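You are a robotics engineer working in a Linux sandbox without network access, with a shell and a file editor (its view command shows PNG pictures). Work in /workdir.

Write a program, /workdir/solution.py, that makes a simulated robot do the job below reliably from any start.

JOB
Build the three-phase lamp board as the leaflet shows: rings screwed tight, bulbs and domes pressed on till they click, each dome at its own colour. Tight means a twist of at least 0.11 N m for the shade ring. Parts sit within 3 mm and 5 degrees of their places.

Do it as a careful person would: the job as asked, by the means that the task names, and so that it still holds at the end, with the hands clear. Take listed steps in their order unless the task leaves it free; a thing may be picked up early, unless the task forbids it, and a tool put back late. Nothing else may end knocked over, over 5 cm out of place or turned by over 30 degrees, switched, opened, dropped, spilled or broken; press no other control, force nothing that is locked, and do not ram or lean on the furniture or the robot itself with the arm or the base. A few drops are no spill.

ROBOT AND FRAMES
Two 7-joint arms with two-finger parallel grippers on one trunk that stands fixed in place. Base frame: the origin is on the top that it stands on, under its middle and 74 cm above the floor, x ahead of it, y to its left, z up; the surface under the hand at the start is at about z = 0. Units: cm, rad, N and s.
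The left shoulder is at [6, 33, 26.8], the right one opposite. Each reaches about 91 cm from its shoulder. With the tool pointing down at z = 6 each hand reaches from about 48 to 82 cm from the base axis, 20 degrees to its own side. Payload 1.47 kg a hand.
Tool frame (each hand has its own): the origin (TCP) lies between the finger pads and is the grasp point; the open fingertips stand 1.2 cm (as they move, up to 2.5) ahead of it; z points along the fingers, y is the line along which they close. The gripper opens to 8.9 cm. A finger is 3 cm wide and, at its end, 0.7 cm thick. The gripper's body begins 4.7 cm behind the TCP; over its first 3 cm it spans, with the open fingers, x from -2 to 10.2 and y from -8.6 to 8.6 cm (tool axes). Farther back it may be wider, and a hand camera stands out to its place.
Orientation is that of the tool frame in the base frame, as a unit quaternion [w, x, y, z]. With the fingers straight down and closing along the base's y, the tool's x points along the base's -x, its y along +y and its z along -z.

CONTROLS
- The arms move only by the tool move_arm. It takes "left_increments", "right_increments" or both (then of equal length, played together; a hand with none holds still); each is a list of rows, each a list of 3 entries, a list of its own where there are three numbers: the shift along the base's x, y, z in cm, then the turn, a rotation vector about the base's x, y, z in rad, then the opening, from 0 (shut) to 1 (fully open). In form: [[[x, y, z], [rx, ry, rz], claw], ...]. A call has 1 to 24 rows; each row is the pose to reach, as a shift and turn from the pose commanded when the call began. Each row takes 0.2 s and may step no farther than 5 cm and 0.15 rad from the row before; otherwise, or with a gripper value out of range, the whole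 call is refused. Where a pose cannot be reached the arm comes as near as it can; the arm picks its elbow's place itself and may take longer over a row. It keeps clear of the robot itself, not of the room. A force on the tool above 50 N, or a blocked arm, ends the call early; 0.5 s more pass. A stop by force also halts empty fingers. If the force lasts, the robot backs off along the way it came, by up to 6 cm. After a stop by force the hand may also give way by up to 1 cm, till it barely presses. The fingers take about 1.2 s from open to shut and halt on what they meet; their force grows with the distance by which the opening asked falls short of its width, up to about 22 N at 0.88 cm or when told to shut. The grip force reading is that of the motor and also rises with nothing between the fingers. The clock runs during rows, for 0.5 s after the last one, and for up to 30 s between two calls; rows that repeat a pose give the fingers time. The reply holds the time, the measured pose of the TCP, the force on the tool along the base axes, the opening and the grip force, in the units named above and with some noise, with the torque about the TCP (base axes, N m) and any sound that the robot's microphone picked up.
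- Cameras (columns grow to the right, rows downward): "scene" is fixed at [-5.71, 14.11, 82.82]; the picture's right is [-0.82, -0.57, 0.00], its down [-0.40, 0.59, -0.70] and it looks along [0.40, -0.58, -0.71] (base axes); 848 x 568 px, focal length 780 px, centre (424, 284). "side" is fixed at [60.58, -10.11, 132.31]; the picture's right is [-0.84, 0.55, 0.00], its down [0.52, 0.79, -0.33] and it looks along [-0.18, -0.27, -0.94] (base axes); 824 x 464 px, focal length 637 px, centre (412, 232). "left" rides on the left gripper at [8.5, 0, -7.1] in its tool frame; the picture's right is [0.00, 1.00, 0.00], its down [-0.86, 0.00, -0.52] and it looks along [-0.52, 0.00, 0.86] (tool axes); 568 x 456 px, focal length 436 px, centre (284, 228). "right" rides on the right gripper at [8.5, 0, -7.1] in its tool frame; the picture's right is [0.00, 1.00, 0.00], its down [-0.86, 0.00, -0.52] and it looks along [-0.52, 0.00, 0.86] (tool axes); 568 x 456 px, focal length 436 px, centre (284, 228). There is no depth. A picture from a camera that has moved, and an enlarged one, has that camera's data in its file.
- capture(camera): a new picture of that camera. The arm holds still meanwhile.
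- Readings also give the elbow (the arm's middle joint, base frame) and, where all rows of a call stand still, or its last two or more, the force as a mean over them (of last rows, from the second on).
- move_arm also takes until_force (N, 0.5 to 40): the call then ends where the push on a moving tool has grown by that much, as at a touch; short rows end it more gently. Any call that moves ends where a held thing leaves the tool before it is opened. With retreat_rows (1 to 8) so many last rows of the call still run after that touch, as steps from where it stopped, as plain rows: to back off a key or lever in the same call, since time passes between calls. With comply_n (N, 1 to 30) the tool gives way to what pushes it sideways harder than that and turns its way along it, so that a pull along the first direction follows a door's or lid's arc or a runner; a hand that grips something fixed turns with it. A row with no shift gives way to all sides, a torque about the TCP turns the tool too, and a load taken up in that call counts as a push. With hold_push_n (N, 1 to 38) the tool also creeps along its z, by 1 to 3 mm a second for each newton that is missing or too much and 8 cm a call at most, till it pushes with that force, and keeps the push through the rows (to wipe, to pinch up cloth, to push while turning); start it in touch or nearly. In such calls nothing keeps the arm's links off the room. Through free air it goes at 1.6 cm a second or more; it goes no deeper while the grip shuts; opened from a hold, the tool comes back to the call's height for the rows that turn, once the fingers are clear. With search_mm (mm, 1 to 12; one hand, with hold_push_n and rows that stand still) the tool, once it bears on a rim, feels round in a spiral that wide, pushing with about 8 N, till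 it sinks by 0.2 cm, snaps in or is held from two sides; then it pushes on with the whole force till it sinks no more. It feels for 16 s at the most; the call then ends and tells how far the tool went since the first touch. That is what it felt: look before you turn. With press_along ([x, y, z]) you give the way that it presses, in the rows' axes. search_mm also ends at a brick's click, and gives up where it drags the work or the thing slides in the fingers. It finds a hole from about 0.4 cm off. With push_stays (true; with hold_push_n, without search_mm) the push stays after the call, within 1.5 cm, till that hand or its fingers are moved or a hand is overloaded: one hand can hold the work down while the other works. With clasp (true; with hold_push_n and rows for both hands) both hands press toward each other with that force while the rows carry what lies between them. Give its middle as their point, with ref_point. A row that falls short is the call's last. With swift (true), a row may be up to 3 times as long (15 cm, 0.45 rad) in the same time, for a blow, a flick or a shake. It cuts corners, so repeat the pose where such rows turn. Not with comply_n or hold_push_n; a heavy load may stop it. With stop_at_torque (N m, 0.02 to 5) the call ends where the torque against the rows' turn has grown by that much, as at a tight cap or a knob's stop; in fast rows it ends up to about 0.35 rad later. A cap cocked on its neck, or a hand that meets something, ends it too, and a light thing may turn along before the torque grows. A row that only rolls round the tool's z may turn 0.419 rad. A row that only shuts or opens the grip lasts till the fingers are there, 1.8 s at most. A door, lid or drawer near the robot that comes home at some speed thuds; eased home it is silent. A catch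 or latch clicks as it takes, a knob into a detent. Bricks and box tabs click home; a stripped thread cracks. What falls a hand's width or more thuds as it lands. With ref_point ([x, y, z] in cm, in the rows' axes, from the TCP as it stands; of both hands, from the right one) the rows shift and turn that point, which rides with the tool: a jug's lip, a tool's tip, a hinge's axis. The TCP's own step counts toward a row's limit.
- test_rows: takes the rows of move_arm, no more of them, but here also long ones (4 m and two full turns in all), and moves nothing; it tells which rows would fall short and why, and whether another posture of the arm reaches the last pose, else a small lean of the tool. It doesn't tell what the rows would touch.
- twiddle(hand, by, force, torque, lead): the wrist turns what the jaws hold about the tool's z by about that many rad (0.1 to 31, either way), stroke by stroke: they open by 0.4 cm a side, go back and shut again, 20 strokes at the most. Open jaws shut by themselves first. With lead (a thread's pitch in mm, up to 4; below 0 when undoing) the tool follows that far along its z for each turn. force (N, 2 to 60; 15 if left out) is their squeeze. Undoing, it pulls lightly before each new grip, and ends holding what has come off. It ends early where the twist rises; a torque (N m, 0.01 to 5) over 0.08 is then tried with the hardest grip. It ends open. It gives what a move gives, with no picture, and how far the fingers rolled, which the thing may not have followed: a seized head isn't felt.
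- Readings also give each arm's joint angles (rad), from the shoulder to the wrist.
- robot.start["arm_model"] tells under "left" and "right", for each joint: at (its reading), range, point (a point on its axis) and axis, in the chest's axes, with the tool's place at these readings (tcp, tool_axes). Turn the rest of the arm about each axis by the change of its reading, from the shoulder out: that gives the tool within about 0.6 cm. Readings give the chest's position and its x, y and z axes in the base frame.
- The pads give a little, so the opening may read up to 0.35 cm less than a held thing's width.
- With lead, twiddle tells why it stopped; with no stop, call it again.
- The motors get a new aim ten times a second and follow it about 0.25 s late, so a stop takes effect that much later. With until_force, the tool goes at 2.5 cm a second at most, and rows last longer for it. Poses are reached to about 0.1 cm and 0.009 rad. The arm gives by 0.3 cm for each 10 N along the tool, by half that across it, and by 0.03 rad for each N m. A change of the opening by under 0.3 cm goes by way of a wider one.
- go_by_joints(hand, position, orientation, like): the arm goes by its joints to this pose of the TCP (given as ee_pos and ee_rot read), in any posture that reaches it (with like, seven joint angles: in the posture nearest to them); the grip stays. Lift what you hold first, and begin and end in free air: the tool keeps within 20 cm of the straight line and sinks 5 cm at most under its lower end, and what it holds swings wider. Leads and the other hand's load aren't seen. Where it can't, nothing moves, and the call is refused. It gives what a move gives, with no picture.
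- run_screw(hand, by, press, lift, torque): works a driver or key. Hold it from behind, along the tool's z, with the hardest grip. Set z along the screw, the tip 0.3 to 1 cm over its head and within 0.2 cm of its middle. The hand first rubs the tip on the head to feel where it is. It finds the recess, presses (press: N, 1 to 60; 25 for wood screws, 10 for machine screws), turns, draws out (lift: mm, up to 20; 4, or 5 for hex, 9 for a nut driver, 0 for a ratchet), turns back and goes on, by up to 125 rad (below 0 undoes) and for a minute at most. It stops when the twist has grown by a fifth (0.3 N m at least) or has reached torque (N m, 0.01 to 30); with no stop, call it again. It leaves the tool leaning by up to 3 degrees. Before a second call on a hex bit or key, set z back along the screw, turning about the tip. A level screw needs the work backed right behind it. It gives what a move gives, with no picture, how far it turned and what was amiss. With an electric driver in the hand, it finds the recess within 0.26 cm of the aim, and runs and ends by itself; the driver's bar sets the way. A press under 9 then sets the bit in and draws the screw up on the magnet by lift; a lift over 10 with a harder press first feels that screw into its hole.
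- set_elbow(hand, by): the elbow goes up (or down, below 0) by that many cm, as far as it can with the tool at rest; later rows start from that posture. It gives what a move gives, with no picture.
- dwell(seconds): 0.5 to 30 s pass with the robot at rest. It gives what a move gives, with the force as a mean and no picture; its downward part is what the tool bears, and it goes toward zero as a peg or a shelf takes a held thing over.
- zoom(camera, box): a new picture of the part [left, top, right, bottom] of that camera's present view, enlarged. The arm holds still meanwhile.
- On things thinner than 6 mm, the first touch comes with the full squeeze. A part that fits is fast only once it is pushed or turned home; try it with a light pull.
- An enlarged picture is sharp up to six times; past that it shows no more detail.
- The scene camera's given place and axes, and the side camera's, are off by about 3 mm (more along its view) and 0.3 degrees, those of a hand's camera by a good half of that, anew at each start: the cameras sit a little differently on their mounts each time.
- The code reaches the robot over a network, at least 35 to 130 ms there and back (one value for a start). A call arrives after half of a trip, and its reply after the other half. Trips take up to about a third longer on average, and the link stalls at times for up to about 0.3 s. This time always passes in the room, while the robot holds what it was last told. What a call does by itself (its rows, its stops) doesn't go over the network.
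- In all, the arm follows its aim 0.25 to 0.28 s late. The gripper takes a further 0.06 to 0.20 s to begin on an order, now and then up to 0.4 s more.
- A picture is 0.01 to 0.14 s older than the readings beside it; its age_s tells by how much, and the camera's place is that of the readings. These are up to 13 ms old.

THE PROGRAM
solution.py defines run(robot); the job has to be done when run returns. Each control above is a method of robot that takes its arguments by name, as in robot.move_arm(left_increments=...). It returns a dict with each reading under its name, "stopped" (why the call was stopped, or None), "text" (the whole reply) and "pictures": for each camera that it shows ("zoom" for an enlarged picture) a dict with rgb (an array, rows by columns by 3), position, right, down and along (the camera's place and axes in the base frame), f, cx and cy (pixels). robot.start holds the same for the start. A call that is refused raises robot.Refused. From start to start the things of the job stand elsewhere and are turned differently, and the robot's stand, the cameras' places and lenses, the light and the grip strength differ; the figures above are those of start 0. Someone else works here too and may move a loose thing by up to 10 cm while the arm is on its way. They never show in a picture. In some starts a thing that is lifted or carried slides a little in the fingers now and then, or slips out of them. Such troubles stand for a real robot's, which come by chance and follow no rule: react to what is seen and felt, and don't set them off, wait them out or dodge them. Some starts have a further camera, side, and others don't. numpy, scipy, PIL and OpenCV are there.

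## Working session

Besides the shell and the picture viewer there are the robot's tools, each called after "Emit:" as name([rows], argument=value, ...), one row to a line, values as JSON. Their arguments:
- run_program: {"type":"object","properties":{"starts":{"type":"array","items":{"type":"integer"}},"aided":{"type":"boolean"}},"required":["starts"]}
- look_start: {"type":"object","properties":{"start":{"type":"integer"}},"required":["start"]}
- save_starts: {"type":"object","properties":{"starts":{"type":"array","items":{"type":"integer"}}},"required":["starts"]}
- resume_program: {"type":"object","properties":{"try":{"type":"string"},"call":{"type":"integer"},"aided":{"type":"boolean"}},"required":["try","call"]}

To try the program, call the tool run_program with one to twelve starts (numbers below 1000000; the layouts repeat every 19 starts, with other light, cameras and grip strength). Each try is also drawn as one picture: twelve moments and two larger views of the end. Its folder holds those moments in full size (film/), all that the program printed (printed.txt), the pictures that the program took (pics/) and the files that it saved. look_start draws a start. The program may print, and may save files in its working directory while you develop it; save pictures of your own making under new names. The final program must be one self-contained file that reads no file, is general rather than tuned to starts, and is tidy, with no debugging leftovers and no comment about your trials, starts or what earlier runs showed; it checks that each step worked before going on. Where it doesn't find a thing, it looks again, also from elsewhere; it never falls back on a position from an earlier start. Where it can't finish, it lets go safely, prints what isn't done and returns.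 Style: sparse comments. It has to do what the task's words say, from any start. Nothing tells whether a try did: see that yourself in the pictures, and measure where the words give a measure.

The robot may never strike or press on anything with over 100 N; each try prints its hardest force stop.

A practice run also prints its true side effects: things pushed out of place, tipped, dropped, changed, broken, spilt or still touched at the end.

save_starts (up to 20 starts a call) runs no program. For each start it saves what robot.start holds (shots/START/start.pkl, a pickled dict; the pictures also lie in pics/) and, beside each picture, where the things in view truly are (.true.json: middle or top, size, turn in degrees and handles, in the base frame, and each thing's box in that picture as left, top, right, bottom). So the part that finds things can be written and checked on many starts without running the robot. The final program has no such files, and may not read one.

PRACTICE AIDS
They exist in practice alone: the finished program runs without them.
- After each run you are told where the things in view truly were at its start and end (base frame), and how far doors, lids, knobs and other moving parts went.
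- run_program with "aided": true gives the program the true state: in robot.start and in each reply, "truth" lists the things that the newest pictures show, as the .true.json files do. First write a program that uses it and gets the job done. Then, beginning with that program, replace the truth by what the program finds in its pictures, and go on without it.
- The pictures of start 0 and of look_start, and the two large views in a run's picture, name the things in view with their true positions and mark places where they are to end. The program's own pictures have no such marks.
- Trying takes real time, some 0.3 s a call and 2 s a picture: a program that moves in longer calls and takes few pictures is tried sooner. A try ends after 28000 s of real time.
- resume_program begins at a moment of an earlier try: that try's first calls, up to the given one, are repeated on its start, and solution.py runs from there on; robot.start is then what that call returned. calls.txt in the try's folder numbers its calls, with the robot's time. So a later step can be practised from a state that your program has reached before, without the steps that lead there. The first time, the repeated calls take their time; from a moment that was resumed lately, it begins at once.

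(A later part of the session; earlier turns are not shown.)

Emit:
run_program(starts=[0,1,2,4,5,6,7,9,11,13,15,16], aided=true)

```text
start 0: the program ran to its end; ended at 788 s after 654 calls; force stops 0; side effects: none; picture: runs/023_start0/film.png
truly, at the start (base frame, cm): lamp board middle [37.3, -51.3, 3.5], turned -86.0 degrees; front plate middle [19.2, -50.3, 1.4], turned -57.0 degrees; guard bow middle [29.4, -69.1, 6.6], turned 9.0 degrees; shade ring middle [19.1, -33.3, 0.6], turned -42.0 degrees; push-in bulb middle [47.8, -39.8, 2.3], turned -165.0 degrees; red lamp dome middle [42.1, -26.4, 2.9], turned 138.0 degrees; shade ring middle [31.6, -34.4, 0.6], turned -69.0 degrees; push-in bulb middle [49.5, -48.5, 2.3], turned -37.0 degrees; yellow lamp dome middle [48.0, -20.8, 2.9], turned 88.0 degrees; shade ring middle [48.7, -34.0, 0.6], turned 85.0 degrees; push-in bulb middle [46.5, -55.0, 2.7], turned -90.0 degrees; blue lamp dome middle [30.8, -26.3, 2.9], turned -155.0 degrees; fan regulator middle [45.0, -5.7, 2.0], turned -90.0 degrees; clip-in socket middle [35.5, -5.7, 0.8], turned -93.0 degrees; fuse holder middle [35.5, -13.0, 0.9], turned -87.0 degrees; clip-in socket middle [26.0, -5.7, 0.8], turned -89.0 degrees
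truly, at the end (base frame, cm): lamp board middle [37.7, -50.7, 3.5], turned -95.0 degrees; front plate middle [37.7, -50.7, 4.2], turned 85.0 degrees; guard bow middle [37.7, -50.7, 7.7], turned 85.0 degrees; shade ring middle [37.2, -56.7, 5.0], turned 162.0 degrees; push-in bulb middle [38.2, -44.7, 8.0], turned 176.0 degrees; red lamp dome middle [38.2, -44.7, 8.6], turned 101.0 degrees; shade ring middle [38.2, -44.7, 5.0], turned -107.0 degrees; push-in bulb middle [37.2, -56.7, 8.0], turned -49.0 degrees; yellow lamp dome middle [37.7, -50.7, 8.6], turned 56.0 degrees; shade ring middle [37.7, -50.7, 5.0], turned 42.0 degrees; push-in bulb middle [37.7, -50.7, 8.0], turned -94.0 degrees; blue lamp dome middle [37.2, -56.7, 8.6], turned 161.0 degrees
Mz=-0.01 w=3.37 z=10.18 [([37.8, -51.0, 8.6], 56.0, 0, 5.7), ([37.8, -51.0, 3.5], -94.0, 0, 0.0)]
    [564] done           snap       F=[0.5, -0.4, -0.4] Mz=-0.01 w=4.37 z=17.57 [([37.8, -51.0, 8.6], 56.0, 0, 5.7), ([37.8, -51.0, 3.5], -94.0, 0, 0.0)]
STEP fit ['dome', 6.0] 718.8
  grasp dome [ 30.8  -26.3    0.05] right 3.1 [0.   0.   4.45] [ 0.26 -0.73  0.    2.81  0.    1.07 -1.48]
    held dome error in tool [0.04 0.   0.06] tilt 0 w 3.24
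    held dome error in tool [ 0.01 -0.03  0.05] tilt 1 w 3.24
    [582] entry F=[-0.5, -0.1, -0.4] Mz=-0.01 w=3.24 z=15.23 [([37.3, -56.9, 13.6], 161.0, 0, 10.7), ([37.8, -51.0, 3.5], -94.0, 0, 0.0)]
    [585] touch [ 0.05 -0.07  1.34] F=[0.3, -0.4, 0.3] Mz=-0.04 w=3.24 z=11.53 [([37.4, -57.0, 9.8], 161.0, 1, 7.0), ([37.8, -51.0, 3.5], -94.0, 0, 0.0)]
    [587] push8 [ 0.08 -0.08  1.33] F=[-1.3, 0.4, 5.9] Mz=-0.01 w=3.24 z=11.52 [([37.4, -57.1, 9.8], 161.0, 1, 7.0), ([37.8, -51.0, 3.5], -94.0, 0, 0.0)]
      [588] move_arm {'stopped': 'stopped in row 2 (right hand): it sank and bears again, or is held from two sides; the commanded pose is now the measured one', 'the right tool went since the first touch': [-0.27, 0.41, -1.27], 'heard': 'snap'}
    [589] search [-0.21  0.32  0.06] F=[-0.1, 0.2, 0.3] Mz=-0.03 w=3.24 z=10.25 [([37.2, -56.7, 8.6], 161.0, 0, 5.7), ([37.7, -50.7, 3.5], -95.0, 0, 0.0)]
    [591] push [-0.19  0.31  0.06] F=[-3.7, 2.5, 9.8] Mz=0.0 w=3.24 z=10.25 [([37.2, -56.7, 8.6], 161.0, 0, 5.7), ([37.7, -50.7, 3.5], -95.0, 0, 0.0)]
    [597] done      snap       F=[-0.1, -0.2, -0.6] Mz=0.02 w=4.39 z=17.72 [([37.2, -56.7, 8.6], 161.0, 0, 5.7), ([37.7, -50.7, 3.5], -95.0, 0, 0.0)]
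STEP fit ['bow', 0.0] 754.2
  grasp bow [ 29.4  -69.1    0.45] right 3.7 [ 0.   0.  13.1] [-1.   -0.15 -0.    2.11  0.    1.19 -1.15]
    held bow error in tool [0.05 0.01 0.03] tilt 0 w 1.35
    held bow error in tool [-0.05  0.04  0.05] tilt 0 w 1.35
    [620] entry F=[0.2, -0.3, -1.7] Mz=0.0 w=1.35 z=18.04 [([37.7, -50.7, 11.0], 85.0, 1, 4.8), ([37.7, -50.7, 3.5], -95.0, 0, 0.0)]
    [622] touch [-0.01  0.11  2.56] F=[0.5, -0.1, -1.8] Mz=-0.03 w=1.35 z=17.18 [([37.7, -50.6, 10.2], 85.0, 0, 4.0), ([37.7, -50.7, 3.5], -95.0, 0, 0.0)]
    [624] push8 [-0.01  0.08  0.7 ] F=[0.2, -1.3, -1.6] Mz=0.01 w=1.41 z=15.32 [([37.7, -50.6, 8.3], 85.0, 0, 2.1), ([37.7, -50.7, 3.5], -95.0, 0, 0.0)]
    [629] done             F=[0.5, 0.6, -0.2] Mz=0.03 w=2.39 z=26.95 [([37.7, -50.7, 7.7], 85.0, 0, 1.5), ([37.7, -50.7, 3.5], -95.0, 0, 0.0)]
Done.

start 1: the program ran to its end; ended at 795 s after 624 calls; force stops 0; side effects: none; picture: runs/023_start1/film.png
truly, at the start (base frame, cm): lamp board middle [30.1, -17.3, 3.5], turned -92.0 degrees; front plate middle [15.4, -16.6, 1.4], turned -102.0 degrees; guard bow middle [29.1, -34.7, 6.6], turned -1.0 degrees; shade ring middle [17.5, 0.8, 0.6], turned 20.0 degrees; push-in bulb middle [38.6, -12.2, 2.3], turned 81.0 degrees; red lamp dome middle [41.4, 16.5, 2.9], turned -79.0 degrees; shade ring middle [31.8, 6.5, 0.6], turned -27.0 degrees; push-in bulb middle [45.6, -16.0, 2.3], turned 150.0 degrees; yellow lamp dome middle [44.0, 10.5, 2.9], turned 69.0 degrees; shade ring middle [39.7, -1.2, 0.6], turned 74.0 degrees; push-in bulb middle [43.6, -25.8, 2.3], turned -126.0 degrees; blue lamp dome middle [16.2, 11.9, 2.9], turned 15.0 degrees; fan regulator middle [40.0, 29.3, 2.0], turned -90.0 degrees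; fuse holder middle [30.5, 22.0, 0.9], turned -87.0 degrees; clip-in socket middle [30.5, 29.3, 0.8], turned -93.0 degrees; lamp board leaflet middle [58.4, -14.5, 13.3], turned -90.0 degrees
truly, at the end (base frame, cm): lamp board middle [30.2, -17.1, 3.5], turned -93.0 degrees; front plate middle [30.1, -17.1, 4.2], turned -93.0 degrees; guard bow middle [30.1, -17.1, 7.7], turned -93.0 degrees; shade ring middle [30.2, -17.1, 5.0], turned 14.0 degrees; push-in bulb middle [30.5, -11.1, 8.0], turned 72.0 degrees; red lamp dome middle [30.5, -11.1, 8.6], turned -123.0 degrees; shade ring middle [29.9, -23.0, 5.0], turned -61.0 degrees; push-in bulb middle [30.2, -17.1, 8.0], turned 148.0 degrees; yellow lamp dome middle [30.2, -17.1, 8.6], turned 43.0 degrees; shade ring middle [30.5, -11.1, 5.0], turned 46.0 degrees; push-in bulb middle [29.9, -23.0, 8.0], turned -138.0 degrees; blue lamp dome middle [29.9, -23.0, 8.6], turned -3.0 degrees
F=[-0.3, 0.1, 0.2] Mz=-0.01 w=3.35 z=10.22 [([30.3, -17.1, 8.6], 43.0, 0, 5.7), ([30.3, -17.1, 3.5], -92.0, 0, 0.0)]
    [508] push [-0.14  0.15  0.03] F=[-2.5, 5.4, 11.3] Mz=0.0 w=3.35 z=10.22 [([30.3, -17.1, 8.6], 43.0, 0, 5.7), ([30.3, -17.1, 3.5], -92.0, 0, 0.0)]
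    [514] done          snap       F=[-0.3, 0.5, -0.4] Mz=-0.02 w=4.36 z=17.59 [([30.3, -17.1, 8.6], 43.0, 0, 5.7), ([30.3, -17.1, 3.5], -92.0, 0, 0.0)]
STEP fit ['dome', 6.0] 692.8
  grasp dome [16.2  11.9   0.05] left 2.8 [0.   0.   4.45] [ 1.12 -0.84 -0.    2.86 -0.    1.12 -0.19]
    held dome error in tool [ 0.05 -0.01  0.09] tilt 0 w 3.33
    held dome error in tool [ 0.02 -0.05  0.01] tilt 0 w 3.33
    [538] entry F=[-0.2, -0.2, -0.9] Mz=0.0 w=3.33 z=15.16 [([30.1, -23.1, 13.6], -2.0, 0, 10.7), ([30.3, -17.1, 3.5], -92.0, 0, 0.0)]
    [541] touch [ 0.02 -0.08  1.33] F=[0.7, -0.4, 1.2] Mz=-0.01 w=3.33 z=11.44 [([30.1, -23.2, 9.9], -3.0, 0, 7.0), ([30.3, -17.1, 3.5], -92.0, 0, 0.0)]
    [543] push8 [ 0.02 -0.12  1.29] F=[0.2, 1.7, 8.2] Mz=0.02 w=3.33 z=11.4 [([30.1, -23.3, 9.8], -3.0, 2, 6.9), ([30.3, -17.1, 3.5], -92.0, 0, 0.0)]
      [544] move_arm {'stopped': 'stopped in row 2 (left hand): it sank and bears again, or is held from two sides; the commanded pose is now the measured one', 'the left tool went since the first touch': [-0.24, 0.27, -1.26], 'heard': 'snap'}
    [545] search [-0.24  0.14  0.04] F=[0.2, -0.5, 1.0] Mz=-0.01 w=3.33 z=10.15 [([29.9, -23.0, 8.6], -3.0, 0, 5.7), ([30.2, -17.0, 3.5], -93.0, 0, 0.0)]
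    [547] push [-0.23  0.13  0.04] F=[-2.8, 5.4, 10.4] Mz=0.03 w=3.33 z=10.15 [([29.9, -23.0, 8.6], -3.0, 0, 5.7), ([30.2, -17.0, 3.5], -93.0, 0, 0.0)]
    [553] done       snap       F=[-1.0, -1.1, 0.0] Mz=0.02 w=4.35 z=17.42 [([29.9, -23.0, 8.6], -3.0, 0, 5.7), ([30.2, -17.1, 3.5], -93.0, 0, 0.0)]
STEP fit ['bow', 0.0] 735.7
  grasp bow [ 29.1  -34.7    0.45] right 2.6 [ 0.   0.  13.1] [-0.59 -0.97  0.36  2.63  0.29  1.46 -0.4 ]
    held bow error in tool [-0.01  0.06  0.  ] tilt 0 w 1.39
    held bow error in tool [ 0.02 -0.02 -0.01] tilt 0 w 1.39
    [592] entry F=[-0.4, 1.0, -1.1] Mz=0.04 w=1.39 z=17.95 [([30.2, -17.1, 11.1], -93.0, 0, 4.9), ([30.2, -17.1, 3.5], -93.0, 0, 0.0)]
    [594] touch [0.15 0.03 0.04] F=[0.0, 0.3, 1.1] Mz=0.18 w=1.39 z=14.53 [([30.2, -17.0, 7.7], -93.0, 1, 1.5), ([30.2, -17.1, 3.5], -93.0, 0, 0.0)]
    [599] done         F=[0.1, 0.4, 0.4] Mz=-0.01 w=2.38 z=26.27 [([30.1, -17.1, 7.7], -93.0, 0, 1.5), ([30.2, -17.1, 3.5], -93.0, 0, 0.0)]
Done.

start 2: the program ran to its end; ended at 741 s after 548 calls; force stops 0; side effects: none; picture: runs/023_start2/film.png
truly, at the start (base frame, cm): lamp board middle [35.6, -19.0, 3.5], turned -92.0 degrees; front plate middle [19.2, -20.0, 1.4], turned -94.0 degrees; guard bow middle [38.7, -38.4, 6.6], turned -15.0 degrees; shade ring middle [10.7, -4.8, 0.6], turned -112.0 degrees; push-in bulb middle [45.3, -11.8, 2.3], turned -51.0 degrees; red lamp dome middle [29.0, -2.1, 2.9], turned -112.0 degrees; shade ring middle [26.6, -10.5, 0.6], turned -91.0 degrees; push-in bulb middle [45.2, -20.7, 2.7], turned -85.0 degrees; yellow lamp dome middle [43.5, 6.8, 2.9], turned -89.0 degrees; shade ring middle [38.5, -3.1, 0.6], turned -118.0 degrees; push-in bulb middle [50.5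, -26.6, 2.3], turned 155.0 degrees; blue lamp dome middle [34.5, 6.1, 2.9], turned -28.0 degrees; lamp board leaflet middle [63.4, -19.5, 13.3], turned -90.0 degrees; bulb block middle [45.2, -20.7, 0.7], turned -85.0 degrees; fuse holder middle [35.5, 17.0, 0.9], turned -87.0 degrees; guard stand middle [38.7, -38.4, 1.8], turned -15.0 degrees
truly, at the end (base frame, cm): lamp board middle [36.1, -19.1, 3.5], turned -91.0 degrees; front plate middle [36.1, -19.1, 4.2], turned -91.0 degrees; guard bow middle [36.2, -19.0, 7.7], turned 89.0 degrees; shade ring middle [36.0, -25.1, 5.0], turned -42.0 degrees; push-in bulb middle [36.2, -13.1, 8.0], turned -60.0 degrees; red lamp dome middle [36.2, -13.1, 8.6], turned -91.0 degrees; shade ring middle [36.2, -13.1, 5.0], turned -85.0 degrees; push-in bulb middle [36.1, -19.1, 8.0], turned -91.0 degrees; yellow lamp dome middle [36.1, -19.1, 8.6], turned -166.0 degrees; shade ring middle [36.1, -19.1, 5.0], turned -131.0 degrees; push-in bulb middle [36.0, -25.1, 8.0], turned -166.0 degrees; blue lamp dome middle [36.0, -25.1, 8.6], turned -76.0 degrees; 6 A stock carton lid middle [10.0, -66.3, 47.2], turned to -0.0 degrees (shut 0.0, open 170.0); stock carton middle [10.0, -67.0, 44.0], turned -180.0 degrees
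truly, parts that move: 6 A stock carton lid turns from 0 (shut) to 170 (open) degrees: -0 at the start, -0 to -0 on the way, -0 at the end
 ([36.0, -19.0, 3.5], -91.0, 0, 0.0)]
STEP fit ['dome', 0.0] 636.0
  grasp dome [43.5   6.8   0.05] right 3.4 [0.   0.   4.45] [ 0.82  0.3   0.    1.81  0.    1.03 -2.61]
    held dome error in tool [-0.04  0.04  0.05] tilt 0 w 3.25
    held dome error in tool [ 0.05 -0.    0.02] tilt 0 w 3.25
    [452] entry F=[-0.4, -0.5, -0.5] Mz=0.02 w=3.25 z=15.17 [([36.0, -18.9, 13.6], -166.0, 0, 10.7), ([36.0, -19.0, 3.5], -91.0, 0, 0.0)]
      [456] move_arm {'heard': 'snap'}
    [457] touch [-0.02 -0.06  0.04] F=[-0.5, 0.9, 1.5] Mz=0.04 w=3.25 z=10.15 [([36.0, -19.0, 8.6], -166.0, 0, 5.7), ([36.0, -19.0, 3.5], -91.0, 0, 0.0)]
    [459] push [-0.01 -0.06  0.05] F=[-5.1, -2.9, 11.3] Mz=0.04 w=3.25 z=10.16 [([36.0, -19.0, 8.6], -166.0, 0, 5.7), ([36.0, -19.0, 3.5], -91.0, 0, 0.0)]
    [465] done       snap       F=[-0.6, 0.5, -0.4] Mz=0.0 w=4.37 z=17.7 [([36.0, -19.0, 8.6], -166.0, 0, 5.7), ([36.0, -19.0, 3.5], -91.0, 0, 0.0)]
STEP fit ['dome', 6.0] 671.8
  grasp dome [34.5   6.1   0.05] right 3.5 [0.   0.   4.45] [ 0.94  0.1   0.    2.07  0.    0.97 -1.71]
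    held dome error in tool [-0.09  0.01  0.05] tilt 0 w 3.37
    held dome error in tool [-0.06  0.01  0.04] tilt 0 w 3.37
    [487] entry F=[0.0, -0.3, -0.4] Mz=-0.01 w=3.37 z=15.19 [([35.9, -25.0, 13.6], -76.0, 0, 10.7), ([36.0, -19.0, 3.5], -91.0, 0, 0.0)]
      [489] move_arm {'heard': 'snap'}
    [490] touch [-0.   -0.03  0.06] F=[-0.8, 0.9, -0.1] Mz=0.0 w=3.37 z=10.18 [([35.9, -25.1, 8.6], -76.0, 0, 5.7), ([36.0, -19.1, 3.5], -91.0, 0, 0.0)]
    [492] push [ 0.07 -0.02  0.07] F=[-4.3, 1.8, 9.8] Mz=0.03 w=3.37 z=10.19 [([36.0, -25.1, 8.6], -76.0, 0, 5.7), ([36.1, -19.1, 3.5], -91.0, 0, 0.0)]
    [498] done      snap       F=[0.3, -0.3, 0.4] Mz=-0.02 w=4.36 z=17.62 [([36.0, -25.1, 8.6], -76.0, 0, 5.7), ([36.1, -19.1, 3.5], -91.0, 0, 0.0)]
STEP fit ['bow', 0.0] 708.7
  grasp bow [ 38.7  -38.4    0.45] right 3.5 [ 0.   0.  13.1] [-0.66 -0.55  0.41  2.4   0.22  1.26 -0.11]
    held bow error in tool [-0.04 -0.13  0.1 ] tilt 1 w 1.37
    held bow error in tool [-0.05  0.    0.01] tilt 1 w 1.37
    [517] entry F=[0.3, 0.1, -0.6] Mz=0.0 w=1.37 z=17.99 [([36.1, -19.2, 11.1], 89.0, 1, 4.9), ([36.1, -19.1, 3.5], -91.0, 0, 0.0)]
    [519] touch [ 0.06  0.04 -0.05] F=[-0.1, 0.2, 0.7] Mz=0.05 w=1.37 z=14.57 [([36.2, -19.0, 7.7], 89.0, 1, 1.5), ([36.1, -19.1, 3.5], -91.0, 0, 0.0)]
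    [524] done         F=[0.5, 0.2, 1.2] Mz=0.0 w=2.37 z=26.37 [([36.2, -19.0, 7.7], 89.0, 2, 1.5), ([36.1, -19.1, 3.5], -91.0, 0, 0.0)]
Done.

start 4: the program ran to its end; ended at 693 s after 563 calls; force stops 0; side effects: none; picture: runs/023_start4/film.png
truly, at the start (base frame, cm): lamp board middle [35.9, -29.0, 3.5], turned -82.0 degrees; front plate middle [19.2, -29.7, 1.4], turned -91.0 degrees; guard bow middle [24.0, -48.3, 6.6], turned -13.0 degrees; shade ring middle [14.9, -12.0, 0.6], turned 102.0 degrees; push-in bulb middle [50.9, -23.2, 2.3], turned -18.0 degrees; red lamp dome middle [34.7, -3.3, 2.9], turned 178.0 degrees; shade ring middle [38.9, -11.2, 0.6], turned -113.0 degrees; push-in bulb middle [50.6, -31.6, 2.3], turned 140.0 degrees; yellow lamp dome middle [48.7, -4.2, 2.9], turned 128.0 degrees; shade ring middle [46.8, -13.0, 0.6], turned -156.0 degrees; push-in bulb middle [45.6, -46.8, 2.3], turned 62.0 degrees; blue lamp dome middle [27.6, -8.8, 2.9], turned 159.0 degrees; fan regulator middle [45.0, 14.3, 2.0], turned -90.0 degrees; fuse holder middle [35.5, 7.0, 0.9], turned -87.0 degrees; clip-in socket middle [35.5, 14.3, 0.8], turned -93.0 degrees; lamp board leaflet middle [63.4, -29.5, 13.3], turned -90.0 degrees
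truly, at the end (base frame, cm): lamp board middle [36.3, -29.1, 3.5], turned -82.0 degrees; front plate middle [36.3, -29.0, 4.2], turned -82.0 degrees; guard bow middle [36.3, -29.0, 7.7], turned 98.0 degrees; shade ring middle [37.1, -35.0, 5.0], turned -126.0 degrees; push-in bulb middle [35.4, -23.1, 8.0], turned -67.0 degrees; red lamp dome middle [35.4, -23.1, 8.6], turned 143.0 degrees; shade ring middle [35.4, -23.1, 5.0], turned -153.0 degrees; push-in bulb middle [36.3, -29.1, 8.0], turned 159.0 degrees; yellow lamp dome middle [36.3, -29.1, 8.6], turned 128.0 degrees; shade ring middle [36.3, -29.1, 5.0], turned 177.0 degrees; push-in bulb middle [37.1, -35.0, 8.0], turned 83.0 degrees; blue lamp dome middle [37.1, -35.0, 8.6], turned 83.0 degrees
  1.95  0.    0.99  2.02]
    held dome error in tool [-0.03 -0.03  0.02] tilt 0 w 3.37
    held dome error in tool [ 0.02 -0.01  0.07] tilt 0 w 3.37
    [467] entry F=[0.2, 0.8, 0.5] Mz=-0.01 w=3.37 z=15.34 [([36.3, -29.2, 13.6], 128.0, 0, 10.8), ([36.3, -29.1, 3.5], -82.0, 0, 0.0)]
      [470] move_arm {'heard': 'snap'}
    [471] touch [-0.02  0.07  0.08] F=[1.1, -1.2, 0.5] Mz=-0.03 w=3.37 z=10.28 [([36.3, -29.1, 8.6], 128.0, 0, 5.7), ([36.3, -29.1, 3.5], -82.0, 0, 0.0)]
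    [473] push [-0.    0.07  0.07] F=[-5.1, 0.0, 11.0] Mz=-0.03 w=3.37 z=10.27 [([36.3, -29.1, 8.6], 129.0, 0, 5.7), ([36.3, -29.1, 3.5], -82.0, 0, 0.0)]
    [479] done       snap       F=[0.4, 0.5, 0.8] Mz=0.0 w=4.35 z=17.8 [([36.3, -29.1, 8.6], 128.0, 0, 5.7), ([36.3, -29.1, 3.5], -82.0, 0, 0.0)]
STEP fit ['dome', 6.0] 633.1
  grasp dome [27.6  -8.8   0.05] right 3.6 [0.   0.   4.45] [ 0.84 -0.44 -0.    2.62  0.    0.96  1.47]
    held dome error in tool [-0.01  0.    0.05] tilt 0 w 3.22
    held dome error in tool [ 0.03 -0.    0.05] tilt 0 w 3.22
    [497] entry F=[0.3, -0.4, -0.8] Mz=-0.01 w=3.22 z=15.21 [([37.1, -35.0, 13.6], 83.0, 0, 10.7), ([36.3, -29.1, 3.5], -82.0, 0, 0.0)]
      [500] move_arm {'heard': 'snap'}
    [501] touch [-0.01  0.05  0.07] F=[-0.4, -1.1, 0.9] Mz=-0.01 w=3.22 z=10.2 [([37.1, -35.0, 8.6], 83.0, 0, 5.7), ([36.3, -29.1, 3.5], -82.0, 0, 0.0)]
    [503] push [0.01 0.05 0.07] F=[-5.6, -0.9, 11.4] Mz=0.01 w=3.22 z=10.2 [([37.1, -35.0, 8.6], 83.0, 0, 5.7), ([36.3, -29.1, 3.5], -82.0, 0, 0.0)]
    [509] done     snap       F=[-0.3, 0.5, 1.4] Mz=-0.01 w=4.37 z=17.53 [([37.1, -35.0, 8.6], 83.0, 0, 5.7), ([36.3, -29.1, 3.5], -82.0, 0, 0.0)]
STEP fit ['bow', 0.0] 662.6
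  grasp bow [ 24.   -48.3    0.45] right 3.2 [ 0.   0.  13.1] [-0.71 -0.87 -0.    2.63  0.    1.39  2.66]
    held bow error in tool [-0.07  0.01  0.1 ] tilt 0 w 1.35
    held bow error in tool [ 0.11  0.04 -0.02] tilt 0 w 1.35
    [530] entry F=[-0.1, -0.8, -1.6] Mz=0.02 w=1.35 z=17.97 [([36.3, -29.1, 11.0], 98.0, 0, 4.8), ([36.3, -29.1, 3.5], -82.0, 0, 0.0)]
    [532] touch [0.16 0.01 2.54] F=[0.3, 0.6, -1.5] Mz=0.01 w=1.35 z=17.08 [([36.4, -29.1, 10.1], 98.0, 1, 3.9), ([36.3, -29.1, 3.5], -82.0, 0, 0.0)]
    [534] push8 [ 0.14 -0.    0.52] F=[0.1, -0.2, -1.3] Mz=0.02 w=1.35 z=15.06 [([36.4, -29.1, 8.1], 98.0, 1, 1.9), ([36.3, -29.1, 3.5], -82.0, 0, 0.0)]
    [539] done          F=[0.1, 0.6, -1.1] Mz=-0.01 w=2.36 z=26.79 [([36.3, -29.0, 7.7], 98.0, 0, 1.5), ([36.3, -29.1, 3.5], -82.0, 0, 0.0)]
Done.

start 5: the program ran to its end; ended at 817 s after 630 calls; force stops 0; side effects: none; picture: runs/023_start5/film.png
truly, at the start (base frame, cm): lamp board middle [34.4, -16.3, 3.5], turned -93.0 degrees; front plate middle [21.1, -12.5, 1.4], turned -87.0 degrees; guard bow middle [33.6, -36.7, 6.6], turned 1.0 degrees; shade ring middle [22.8, 5.6, 0.6], turned -119.0 degrees; push-in bulb middle [46.2, -4.8, 2.3], turned 34.0 degrees; red lamp dome middle [43.2, 12.7, 2.9], turned 86.0 degrees; shade ring middle [33.7, 1.1, 0.6], turned -11.0 degrees; push-in bulb middle [45.1, -19.0, 2.7], turned -97.0 degrees; yellow lamp dome middle [53.1, 17.3, 2.9], turned -92.0 degrees; shade ring middle [47.0, 2.2, 0.6], turned 135.0 degrees; push-in bulb middle [44.4, -24.5, 2.7], turned -97.0 degrees; blue lamp dome middle [31.6, 11.9, 2.9], turned -77.0 degrees; bulb block middle [45.1, -19.0, 0.7], turned -97.0 degrees; lamp board leaflet middle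 [63.4, -14.5, 13.3], turned -90.0 degrees; fuse holder middle [35.5, 22.0, 0.9], turned -87.0 degrees; guard stand middle [33.6, -36.6, 1.8], turned 1.0 degrees
truly, at the end (base frame, cm): lamp board middle [34.7, -16.9, 3.5], turned -94.0 degrees; front plate middle [34.6, -16.8, 4.2], turned -94.0 degrees; guard bow middle [34.8, -16.9, 7.7], turned 86.0 degrees; shade ring middle [34.2, -22.8, 5.0], turned -122.0 degrees; push-in bulb middle [35.1, -10.9, 8.0], turned 26.0 degrees; red lamp dome middle [35.1, -10.9, 8.6], turned 56.0 degrees; shade ring middle [35.1, -10.9, 5.0], turned -30.0 degrees; push-in bulb middle [34.7, -16.9, 8.0], turned -109.0 degrees; yellow lamp dome middle [34.7, -16.9, 8.6], turned -154.0 degrees; shade ring middle [34.7, -16.9, 5.0], turned 104.0 degrees; push-in bulb middle [34.2, -22.8, 8.0], turned -109.0 degrees; blue lamp dome middle [34.2, -22.8, 8.6], turned -94.0 degrees
.98 0.29]
    held dome error in tool [ 0.01  0.02 -0.03] tilt 0 w 3.36
    held dome error in tool [-0.    0.04  0.01] tilt 0 w 3.36
    [507] entry F=[0.3, 0.0, -0.7] Mz=0.01 w=3.36 z=15.1 [([34.6, -16.8, 13.6], -154.0, 0, 10.7), ([34.7, -16.9, 3.5], -94.0, 0, 0.0)]
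      [511] move_arm {'heard': 'snap'}
    [512] touch [-0.   -0.08  0.07] F=[0.3, -0.4, 0.7] Mz=0.01 w=3.36 z=10.09 [([34.7, -16.9, 8.6], -154.0, 0, 5.7), ([34.7, -16.9, 3.5], -94.0, 0, 0.0)]
    [514] push [ 0.01 -0.09  0.07] F=[-3.4, 5.6, 10.1] Mz=0.03 w=3.36 z=10.09 [([34.7, -16.9, 8.6], -154.0, 0, 5.7), ([34.7, -16.9, 3.5], -94.0, 0, 0.0)]
    [520] done          snap       F=[0.1, 0.3, -0.4] Mz=0.01 w=4.36 z=17.39 [([34.7, -16.9, 8.6], -154.0, 0, 5.7), ([34.7, -16.9, 3.5], -94.0, 0, 0.0)]
STEP fit ['dome', 6.0] 714.5
  grasp dome [31.6  11.9   0.05] left 3.5 [0.   0.   4.45] [ 0.69 -0.41 -0.    2.6   0.    0.96 -0.13]
    held dome error in tool [ 0.06  0.04 -0.01] tilt 0 w 3.39
    held dome error in tool [0.1  0.08 0.11] tilt 0 w 3.39
    [544] entry F=[-0.1, -0.1, 0.3] Mz=-0.01 w=3.39 z=15.49 [([34.3, -22.8, 13.8], -94.0, 0, 11.0), ([34.7, -16.9, 3.5], -94.0, 0, 0.0)]
    [547] touch [-0.08  0.08  1.24] F=[0.0, -0.5, 0.1] Mz=-0.03 w=3.39 z=11.54 [([34.3, -22.7, 9.9], -94.0, 0, 7.0), ([34.7, -16.9, 3.5], -94.0, 0, 0.0)]
    [549] push8 [-0.11  0.    0.04] F=[1.4, -0.6, 0.3] Mz=0.02 w=3.39 z=10.34 [([34.2, -22.8, 8.7], -94.0, 0, 5.8), ([34.7, -16.9, 3.5], -94.0, 0, 0.0)]
      [550] move_arm {'heard': 'snap'}
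    [551] push [-0.06 -0.04 -0.06] F=[-0.9, 2.2, 11.7] Mz=-0.02 w=3.39 z=10.24 [([34.2, -22.8, 8.6], -94.0, 0, 5.7), ([34.7, -16.9, 3.5], -94.0, 0, 0.0)]
    [557] done          snap      F=[0.7, 0.5, -0.3] Mz=0.02 w=4.37 z=17.2 [([34.2, -22.8, 8.6], -94.0, 0, 5.7), ([34.7, -16.9, 3.5], -94.0, 0, 0.0)]
STEP fit ['bow', 0.0] 755.5
  grasp bow [ 33.6  -36.7    0.45] right 2.9 [ 0.   0.  13.1] [-1.17 -1.01  0.71  2.49  0.59  1.54 -0.78]
    held bow error in tool [ 0.02 -0.18  0.04] tilt 1 w 1.37
    held bow error in tool [-0.06  0.08 -0.07] tilt 1 w 1.37
    [598] entry F=[0.0, 0.4, -0.8] Mz=0.01 w=1.37 z=17.83 [([34.7, -16.9, 11.0], 86.0, 1, 4.8), ([34.7, -16.9, 3.5], -94.0, 0, 0.0)]
    [600] touch [-0.03  0.03  0.03] F=[-0.7, 0.0, -0.5] Mz=0.07 w=1.37 z=14.52 [([34.7, -16.9, 7.7], 86.0, 1, 1.5), ([34.7, -16.9, 3.5], -94.0, 0, 0.0)]
    [605] done          F=[-0.3, -0.1, -0.6] Mz=-0.02 w=2.34 z=26.24 [([34.8, -16.9, 7.7], 86.0, 2, 1.5), ([34.7, -16.9, 3.5], -94.0, 0, 0.0)]
Done.

start 6: the program ran to its end; ended at 765 s after 567 calls; force stops 0; side effects: none; picture: runs/023_start6/film.png
truly, at the start (base frame, cm): lamp board middle [32.3, -16.8, 3.5], turned -91.0 degrees; front plate middle [15.9, -14.1, 1.4], turned -107.0 degrees; guard bow middle [34.8, -36.5, 6.6], turned 3.0 degrees; shade ring middle [12.8, 6.0, 0.6], turned -120.0 degrees; push-in bulb middle [44.1, -6.8, 2.3], turned -32.0 degrees; red lamp dome middle [23.0, 10.1, 2.9], turned -92.0 degrees; shade ring middle [31.8, 5.2, 0.6], turned 38.0 degrees; push-in bulb middle [44.9, -13.6, 2.3], turned 150.0 degrees; yellow lamp dome middle [33.9, 12.1, 2.9], turned -4.0 degrees; shade ring middle [43.5, 2.8, 0.6], turned -68.0 degrees; push-in bulb middle [41.1,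 -18.3, 2.7], turned -89.0 degrees; blue lamp dome middle [8.1, 15.3, 2.9], turned -104.0 degrees; fan regulator middle [40.0, 29.3, 2.0], turned -90.0 degrees; fuse holder middle [30.5, 22.0, 0.9], turned -87.0 degrees; lamp board leaflet middle [58.4, -13.6, 13.3], turned -91.0 degrees; guard stand middle [34.8, -36.5, 1.8], turned 3.0 degrees
truly, at the end (base frame, cm): lamp board middle [32.4, -16.8, 3.5], turned -91.0 degrees; front plate middle [32.5, -16.8, 4.2], turned -91.0 degrees; guard bow middle [32.3, -16.8, 7.7], turned 89.0 degrees; shade ring middle [32.3, -22.8, 5.0], turned -103.0 degrees; push-in bulb middle [32.3, -22.8, 8.0], turned -46.0 degrees; red lamp dome middle [32.5, -10.8, 8.6], turned -106.0 degrees; shade ring middle [32.5, -10.8, 5.0], turned 17.0 degrees; push-in bulb middle [32.4, -16.8, 8.0], turned 135.0 degrees; yellow lamp dome middle [32.4, -16.8, 8.6], turned -1.0 degrees; shade ring middle [32.4, -16.8, 5.0], turned -103.0 degrees; push-in bulb middle [32.5, -10.8, 8.0], turned -106.0 degrees; blue lamp dome middle [32.3, -22.8, 8.6], turned 103.0 degrees
0.08] F=[-1.4, -0.1, 1.0] Mz=0.01 w=3.35 z=10.3 [([32.3, -17.0, 8.6], -1.0, 0, 5.7), ([32.3, -17.0, 3.5], -91.0, 0, 0.0)]
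    [453] push [-0.   -0.01  0.08] F=[-2.7, 6.1, 10.7] Mz=-0.05 w=3.35 z=10.3 [([32.3, -17.0, 8.6], -1.0, 0, 5.7), ([32.3, -17.0, 3.5], -91.0, 0, 0.0)]
    [459] done     snap       F=[0.0, 0.6, 0.4] Mz=0.01 w=4.37 z=17.59 [([32.3, -17.0, 8.6], -1.0, 0, 5.7), ([32.3, -17.0, 3.5], -91.0, 0, 0.0)]
STEP fit ['dome', 6.0] 659.1
  grasp dome [ 8.1  15.3   0.05] left 2.3 [-0.13  0.    4.74] [ 1.54 -0.83  0.    2.82 -0.07  1.4   2.89]
    held dome error in tool [-0.02 -0.   -0.06] tilt 0 w 3.36
    held dome error in tool [ 0.14 -0.1  -0.03] tilt 0 w 3.36
    [482] entry F=[-0.3, -0.4, 0.7] Mz=0.02 w=3.36 z=15.43 [([32.1, -22.9, 13.6], 103.0, 0, 10.7), ([32.3, -17.0, 3.5], -91.0, 0, 0.0)]
    [486] touch [ 0.01 -0.13  1.34] F=[-0.2, 0.3, 0.3] Mz=0.02 w=3.36 z=11.69 [([32.1, -23.1, 9.9], 103.0, 0, 7.0), ([32.3, -17.0, 3.5], -91.0, 0, 0.0)]
    [488] push8 [ 0.05 -0.17  1.33] F=[-0.1, 1.2, 7.8] Mz=0.02 w=3.36 z=11.68 [([32.1, -23.1, 9.9], 103.0, 0, 7.0), ([32.3, -17.0, 3.5], -91.0, 0, 0.0)]
      [489] move_arm {'stopped': 'stopped in row 2 (left hand): it sank and bears again, or is held from two sides; the commanded pose is now the measured one', 'the left tool went since the first touch': [0.22, 0.37, -1.29], 'heard': 'snap'}
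    [490] search [0.26 0.2  0.03] F=[-0.4, -0.8, 0.6] Mz=-0.02 w=3.36 z=10.38 [([32.3, -22.8, 8.6], 103.0, 0, 5.7), ([32.4, -16.8, 3.5], -91.0, 0, 0.0)]
    [492] push [0.26 0.19 0.03] F=[-2.5, 5.3, 10.9] Mz=-0.02 w=3.36 z=10.38 [([32.3, -22.8, 8.6], 103.0, 0, 5.7), ([32.4, -16.8, 3.5], -91.0, 0, 0.0)]
    [498] done       snap       F=[0.1, -0.4, -0.9] Mz=-0.03 w=4.36 z=17.57 [([32.3, -22.8, 8.6], 103.0, 0, 5.7), ([32.4, -16.8, 3.5], -91.0, 0, 0.0)]
STEP fit ['bow', 0.0] 705.5
  grasp bow [ 34.8  -36.5    0.45] right 3.1 [ 0.   0.  13.1] [-1.14 -0.95  0.72  2.47  0.57  1.5  -0.77]
    held bow error in tool [0.01 0.03 0.03] tilt 0 w 1.37
    held bow error in tool [-0.05 -0.01  0.09] tilt 0 w 1.37
    [536] entry F=[0.0, 0.7, -1.5] Mz=0.0 w=1.37 z=17.97 [([32.5, -16.9, 10.9], 89.0, 0, 4.7), ([32.4, -16.8, 3.5], -91.0, 0, 0.0)]
    [538] touch [ 0.04 -0.    0.06] F=[0.0, 0.8, 0.2] Mz=0.02 w=1.37 z=14.68 [([32.4, -16.8, 7.7], 89.0, 0, 1.5), ([32.4, -16.8, 3.5], -91.0, 0, 0.0)]
    [543] done          F=[-0.1, -0.3, 0.1] Mz=0.0 w=2.35 z=26.44 [([32.3, -16.8, 7.7], 89.0, 1, 1.5), ([32.4, -16.8, 3.5], -91.0, 0, 0.0)]
Done.

start 7: the program ran to its end; ended at 731 s after 585 calls; force stops 0; side effects: none; picture: runs/023_start7/film.png
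truly, at the start (base frame, cm): lamp board middle [35.4, -19.2, 3.5], turned -89.0 degrees; front plate middle [24.4, -18.1, 1.4], turned -88.0 degrees; guard bow middle [36.9, -40.6, 6.6], turned 8.0 degrees; shade ring middle [16.3, -9.3, 0.6], turned 131.0 degrees; push-in bulb middle [44.8, -9.3, 2.3], turned -34.0 degrees; red lamp dome middle [33.4, 11.2, 2.9], turned 39.0 degrees; shade ring middle [21.1, 2.0, 0.6], turned -9.0 degrees; push-in bulb middle [43.5, -14.6, 2.3], turned 172.0 degrees; yellow lamp dome middle [47.2, -1.8, 2.9], turned -38.0 degrees; shade ring middle [34.0, 3.8, 0.6], turned -122.0 degrees; push-in bulb middle [44.3, -32.4, 2.3], turned 1.0 degrees; blue lamp dome middle [9.7, -1.3, 2.9], turned -100.0 degrees; guard stand middle [36.9, -40.6, 1.8], turned 8.0 degrees; fuse holder middle [35.5, 17.0, 0.9], turned -87.0 degrees; neon indicator middle [26.0, 17.0, 1.1], turned -94.0 degrees; fan regulator middle [45.0, 24.3, 2.0], turned -90.0 degrees
truly, at the end (base frame, cm): lamp board middle [35.4, -19.3, 3.5], turned -90.0 degrees; front plate middle [35.4, -19.2, 4.2], turned -90.0 degrees; guard bow middle [35.4, -19.3, 7.7], turned 91.0 degrees; shade ring middle [35.4, -19.3, 5.0], turned 123.0 degrees; push-in bulb middle [35.4, -19.3, 8.0], turned -44.0 degrees; red lamp dome middle [35.3, -13.3, 8.6], turned 0.0 degrees; shade ring middle [35.4, -25.3, 5.0], turned -12.0 degrees; push-in bulb middle [35.3, -13.3, 8.0], turned 166.0 degrees; yellow lamp dome middle [35.4, -19.3, 8.6], turned -89.0 degrees; shade ring middle [35.3, -13.3, 5.0], turned -147.0 degrees; push-in bulb middle [35.4, -25.3, 8.0], turned 16.0 degrees; blue lamp dome middle [35.4, -25.3, 8.6], turned -119.0 degrees; stock carton middle [10.0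, -67.0, 44.0], turned -180.0 degrees
.34 [([35.3, -19.2, 8.6], -88.0, 0, 5.7), ([35.3, -19.2, 3.5], -89.0, 0, 0.0)]
    [485] push [0.13 0.06 0.05] F=[-4.4, -0.6, 9.2] Mz=0.01 w=3.37 z=10.31 [([35.4, -19.2, 8.6], -89.0, 0, 5.7), ([35.4, -19.2, 3.5], -89.0, 0, 0.0)]
    [491] done      snap       F=[-0.2, 0.3, -0.3] Mz=0.01 w=4.34 z=17.77 [([35.4, -19.2, 8.6], -89.0, 0, 5.7), ([35.4, -19.2, 3.5], -89.0, 0, 0.0)]
STEP fit ['dome', 6.0] 656.0
  grasp dome [ 9.7  -1.3   0.05] right 0.8 [-0.84  0.    4.81] [ 1.01 -0.24 -0.03  2.53  0.7   1.29 -2.34]
    held dome error in tool [-0.07 -0.02 -0.01] tilt 0 w 3.35
    held dome error in tool [-0.03 -0.01  0.03] tilt 0 w 3.35
    [513] entry F=[-0.1, -0.1, -0.1] Mz=0.03 w=3.35 z=15.47 [([35.6, -25.2, 13.7], -119.0, 0, 10.8), ([35.4, -19.2, 3.5], -89.0, 0, 0.0)]
      [517] move_arm {'heard': 'snap'}
    [518] touch [-0.06  0.03  0.08] F=[0.6, 1.4, -2.2] Mz=-0.03 w=3.35 z=10.39 [([35.5, -25.2, 8.6], -119.0, 0, 5.7), ([35.4, -19.2, 3.5], -89.0, 0, 0.0)]
    [520] push [-0.05  0.02  0.08] F=[-1.5, 2.2, 8.8] Mz=-0.01 w=3.35 z=10.39 [([35.5, -25.2, 8.6], -119.0, 0, 5.7), ([35.4, -19.2, 3.5], -89.0, 0, 0.0)]
    [526] done        snap       F=[0.1, -0.6, -0.1] Mz=0.02 w=4.34 z=17.95 [([35.4, -25.3, 8.6], -119.0, 0, 5.7), ([35.4, -19.3, 3.5], -90.0, 0, 0.0)]
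STEP fit ['bow', 0.0] 692.2
  grasp bow [ 36.9  -40.6    0.45] right 3.1 [ 0.   0.  13.1] [-1.23 -0.8   0.75  2.41  0.52  1.41 -0.89]
    held bow error in tool [ 0.05 -0.08  0.04] tilt 0 w 1.37
    held bow error in tool [ 0.08 -0.11 -0.01] tilt 1 w 1.37
    [550] entry F=[0.3, -0.4, -0.6] Mz=0.04 w=1.37 z=18.03 [([35.4, -19.3, 11.0], 90.0, 1, 4.8), ([35.4, -19.3, 3.5], -90.0, 0, 0.0)]
    [552] touch [-0.06 -0.02  2.92] F=[-0.2, 0.6, -0.8] Mz=-0.04 w=1.37 z=17.59 [([35.2, -19.3, 10.5], 90.0, 1, 4.4), ([35.4, -19.3, 3.5], -90.0, 0, 0.0)]
    [554] push8 [0.11 0.12 2.7 ] F=[1.4, 0.5, 7.2] Mz=-0.04 w=1.37 z=17.37 [([35.4, -19.3, 10.3], 90.0, 2, 4.0), ([35.4, -19.3, 3.5], -90.0, 0, 0.0)]
      [555] move_arm {'stopped': 'stopped in row 2 (right hand): it sank and bears again, or is held from two sides; the commanded pose is now the measured one', 'the right tool went since the first touch': [0.0, -0.21, -2.72]}
    [556] search [ 0.11 -0.1  -0.03] F=[-0.4, 0.3, 0.3] Mz=0.04 w=1.37 z=14.64 [([35.4, -19.3, 7.7], 91.0, 1, 1.5), ([35.4, -19.3, 3.5], -90.0, 0, 0.0)]
    [561] done           F=[0.5, -0.7, 0.3] Mz=-0.01 w=2.41 z=26.36 [([35.4, -19.3, 7.7], 91.0, 0, 1.5), ([35.4, -19.3, 3.5], -90.0, 0, 0.0)]
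Done.

start 9: the program ran to its end; ended at 754 s after 600 calls; force stops 0; side effects: none; picture: runs/023_start9/film.png
truly, at the start (base frame, cm): lamp board middle [34.6, -23.3, 3.5], turned -88.0 degrees; front plate middle [20.7, -28.7, 1.4], turned -75.0 degrees; guard bow middle [38.7, -45.0, 6.6], turned 0.0 degrees; shade ring middle [24.0, -7.9, 0.6], turned -96.0 degrees; push-in bulb middle [43.2, -18.4, 2.3], turned -98.0 degrees; red lamp dome middle [35.1, -1.3, 2.9], turned 83.0 degrees; shade ring middle [34.6, -7.1, 0.6], turned -95.0 degrees; push-in bulb middle [44.4, -23.2, 2.3], turned -153.0 degrees; yellow lamp dome middle [34.2, 6.0, 2.9], turned 126.0 degrees; shade ring middle [48.7, -6.3, 0.6], turned -59.0 degrees; push-in bulb middle [41.0, -39.3, 2.3], turned -113.0 degrees; blue lamp dome middle [17.8, -9.1, 2.9], turned 63.0 degrees; fuse holder middle [35.5, 12.0, 0.9], turned -87.0 degrees; neon indicator middle [26.0, 12.0, 1.1], turned -94.0 degrees; fan regulator middle [45.0, 19.3, 2.0], turned -90.0 degrees; clip-in socket middle [35.5, 19.3, 0.8], turned -93.0 degrees
truly, at the end (base frame, cm): lamp board middle [35.4, -23.7, 3.5], turned -88.0 degrees; front plate middle [35.4, -23.8, 4.2], turned -88.0 degrees; guard bow middle [35.6, -23.7, 7.7], turned 92.0 degrees; shade ring middle [35.4, -23.7, 5.0], turned -116.0 degrees; push-in bulb middle [35.2, -17.7, 8.0], turned -103.0 degrees; red lamp dome middle [35.2, -17.7, 8.6], turned 77.0 degrees; shade ring middle [35.2, -17.7, 5.0], turned -112.0 degrees; push-in bulb middle [35.4, -23.7, 8.0], turned -163.0 degrees; yellow lamp dome middle [35.4, -23.7, 8.6], turned 137.0 degrees; shade ring middle [35.7, -29.7, 5.0], turned -102.0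 degrees; push-in bulb middle [35.7, -29.7, 8.0], turned -178.0 degrees; blue lamp dome middle [35.7, -29.7, 8.6], turned 76.0 degrees; stock carton middle [10.0, -72.0, 44.0], turned -180.0 degrees
truly, parts that move: 6 A stock carton lid turns from 0 (shut) to 170 (open) degrees: -0 at the start, -0 to -0 on the way, -0 at the end
m two sides; the commanded pose is now the measured one', 'the left tool went since the first touch': [0.32, 0.34, -1.27], 'heard': 'snap'}
    [511] search [0.3  0.22 0.08] F=[0.4, 0.4, 0.1] Mz=0.0 w=3.34 z=10.28 [([35.7, -29.7, 8.6], 76.0, 0, 5.7), ([35.4, -23.7, 3.5], -87.0, 0, 0.0)]
    [513] push [0.31 0.21 0.08] F=[-3.3, 6.5, 11.4] Mz=0.03 w=3.34 z=10.28 [([35.7, -29.7, 8.6], 76.0, 0, 5.7), ([35.4, -23.7, 3.5], -87.0, 0, 0.0)]
    [519] done           snap       F=[-0.1, 0.4, -0.1] Mz=0.01 w=4.36 z=17.32 [([35.7, -29.7, 8.6], 76.0, 0, 5.7), ([35.4, -23.7, 3.5], -87.0, 0, 0.0)]
STEP fit ['bow', 0.0] 675.8
  grasp bow [ 38.7  -45.     0.45] right 3.3 [ 0.   0.  13.1] [-0.85 -0.48  0.42  2.35  0.2   1.24 -0.54]
    held bow error in tool [-0.02 -0.09 -0.  ] tilt 0 w 1.38
    held bow error in tool [-0.01 -0.06  0.07] tilt 1 w 1.38
    [559] entry F=[1.4, -0.2, -1.9] Mz=-0.01 w=1.35 z=18.09 [([35.3, -23.7, 11.0], 93.0, 1, 4.8), ([35.4, -23.7, 3.5], -87.0, 0, 0.0)]
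    [561] touch [0.   0.1  2.54] F=[0.6, -0.3, -1.1] Mz=-0.01 w=1.35 z=17.24 [([35.4, -23.6, 10.1], 93.0, 1, 4.0), ([35.4, -23.7, 3.5], -87.0, 0, 0.0)]
    [563] push8 [0.09 0.04 2.47] F=[-0.6, -2.5, 6.9] Mz=0.05 w=1.35 z=17.17 [([35.4, -23.6, 10.1], 93.0, 1, 3.9), ([35.4, -23.7, 3.5], -87.0, 0, 0.0)]
      [564] move_arm {'stopped': 'stopped in row 2 (right hand): it sank and bears again, or is held from two sides; the commanded pose is now the measured one', 'the right tool went since the first touch': [0.27, -0.5, -0.69]}
    [565] search [ 0.38 -0.49  1.8 ] F=[0.2, -1.4, 0.0] Mz=0.03 w=1.35 z=16.5 [([35.6, -23.8, 9.4], 93.0, 5, 2.6), ([35.4, -23.4, 3.5], -88.0, 0, 0.0)]
    [567] touch [ 0.44 -0.49  1.77] F=[-1.1, -1.0, -0.4] Mz=0.02 w=1.35 z=16.47 [([35.6, -23.8, 9.4], 93.0, 5, 2.6), ([35.4, -23.4, 3.5], -88.0, 0, 0.0)]
    [569] push8 [ 0.47 -0.5   1.75] F=[0.4, -2.1, 6.8] Mz=0.02 w=1.35 z=16.45 [([35.6, -23.8, 9.4], 93.0, 5, 2.5), ([35.4, -23.4, 3.5], -88.0, 0, 0.0)]
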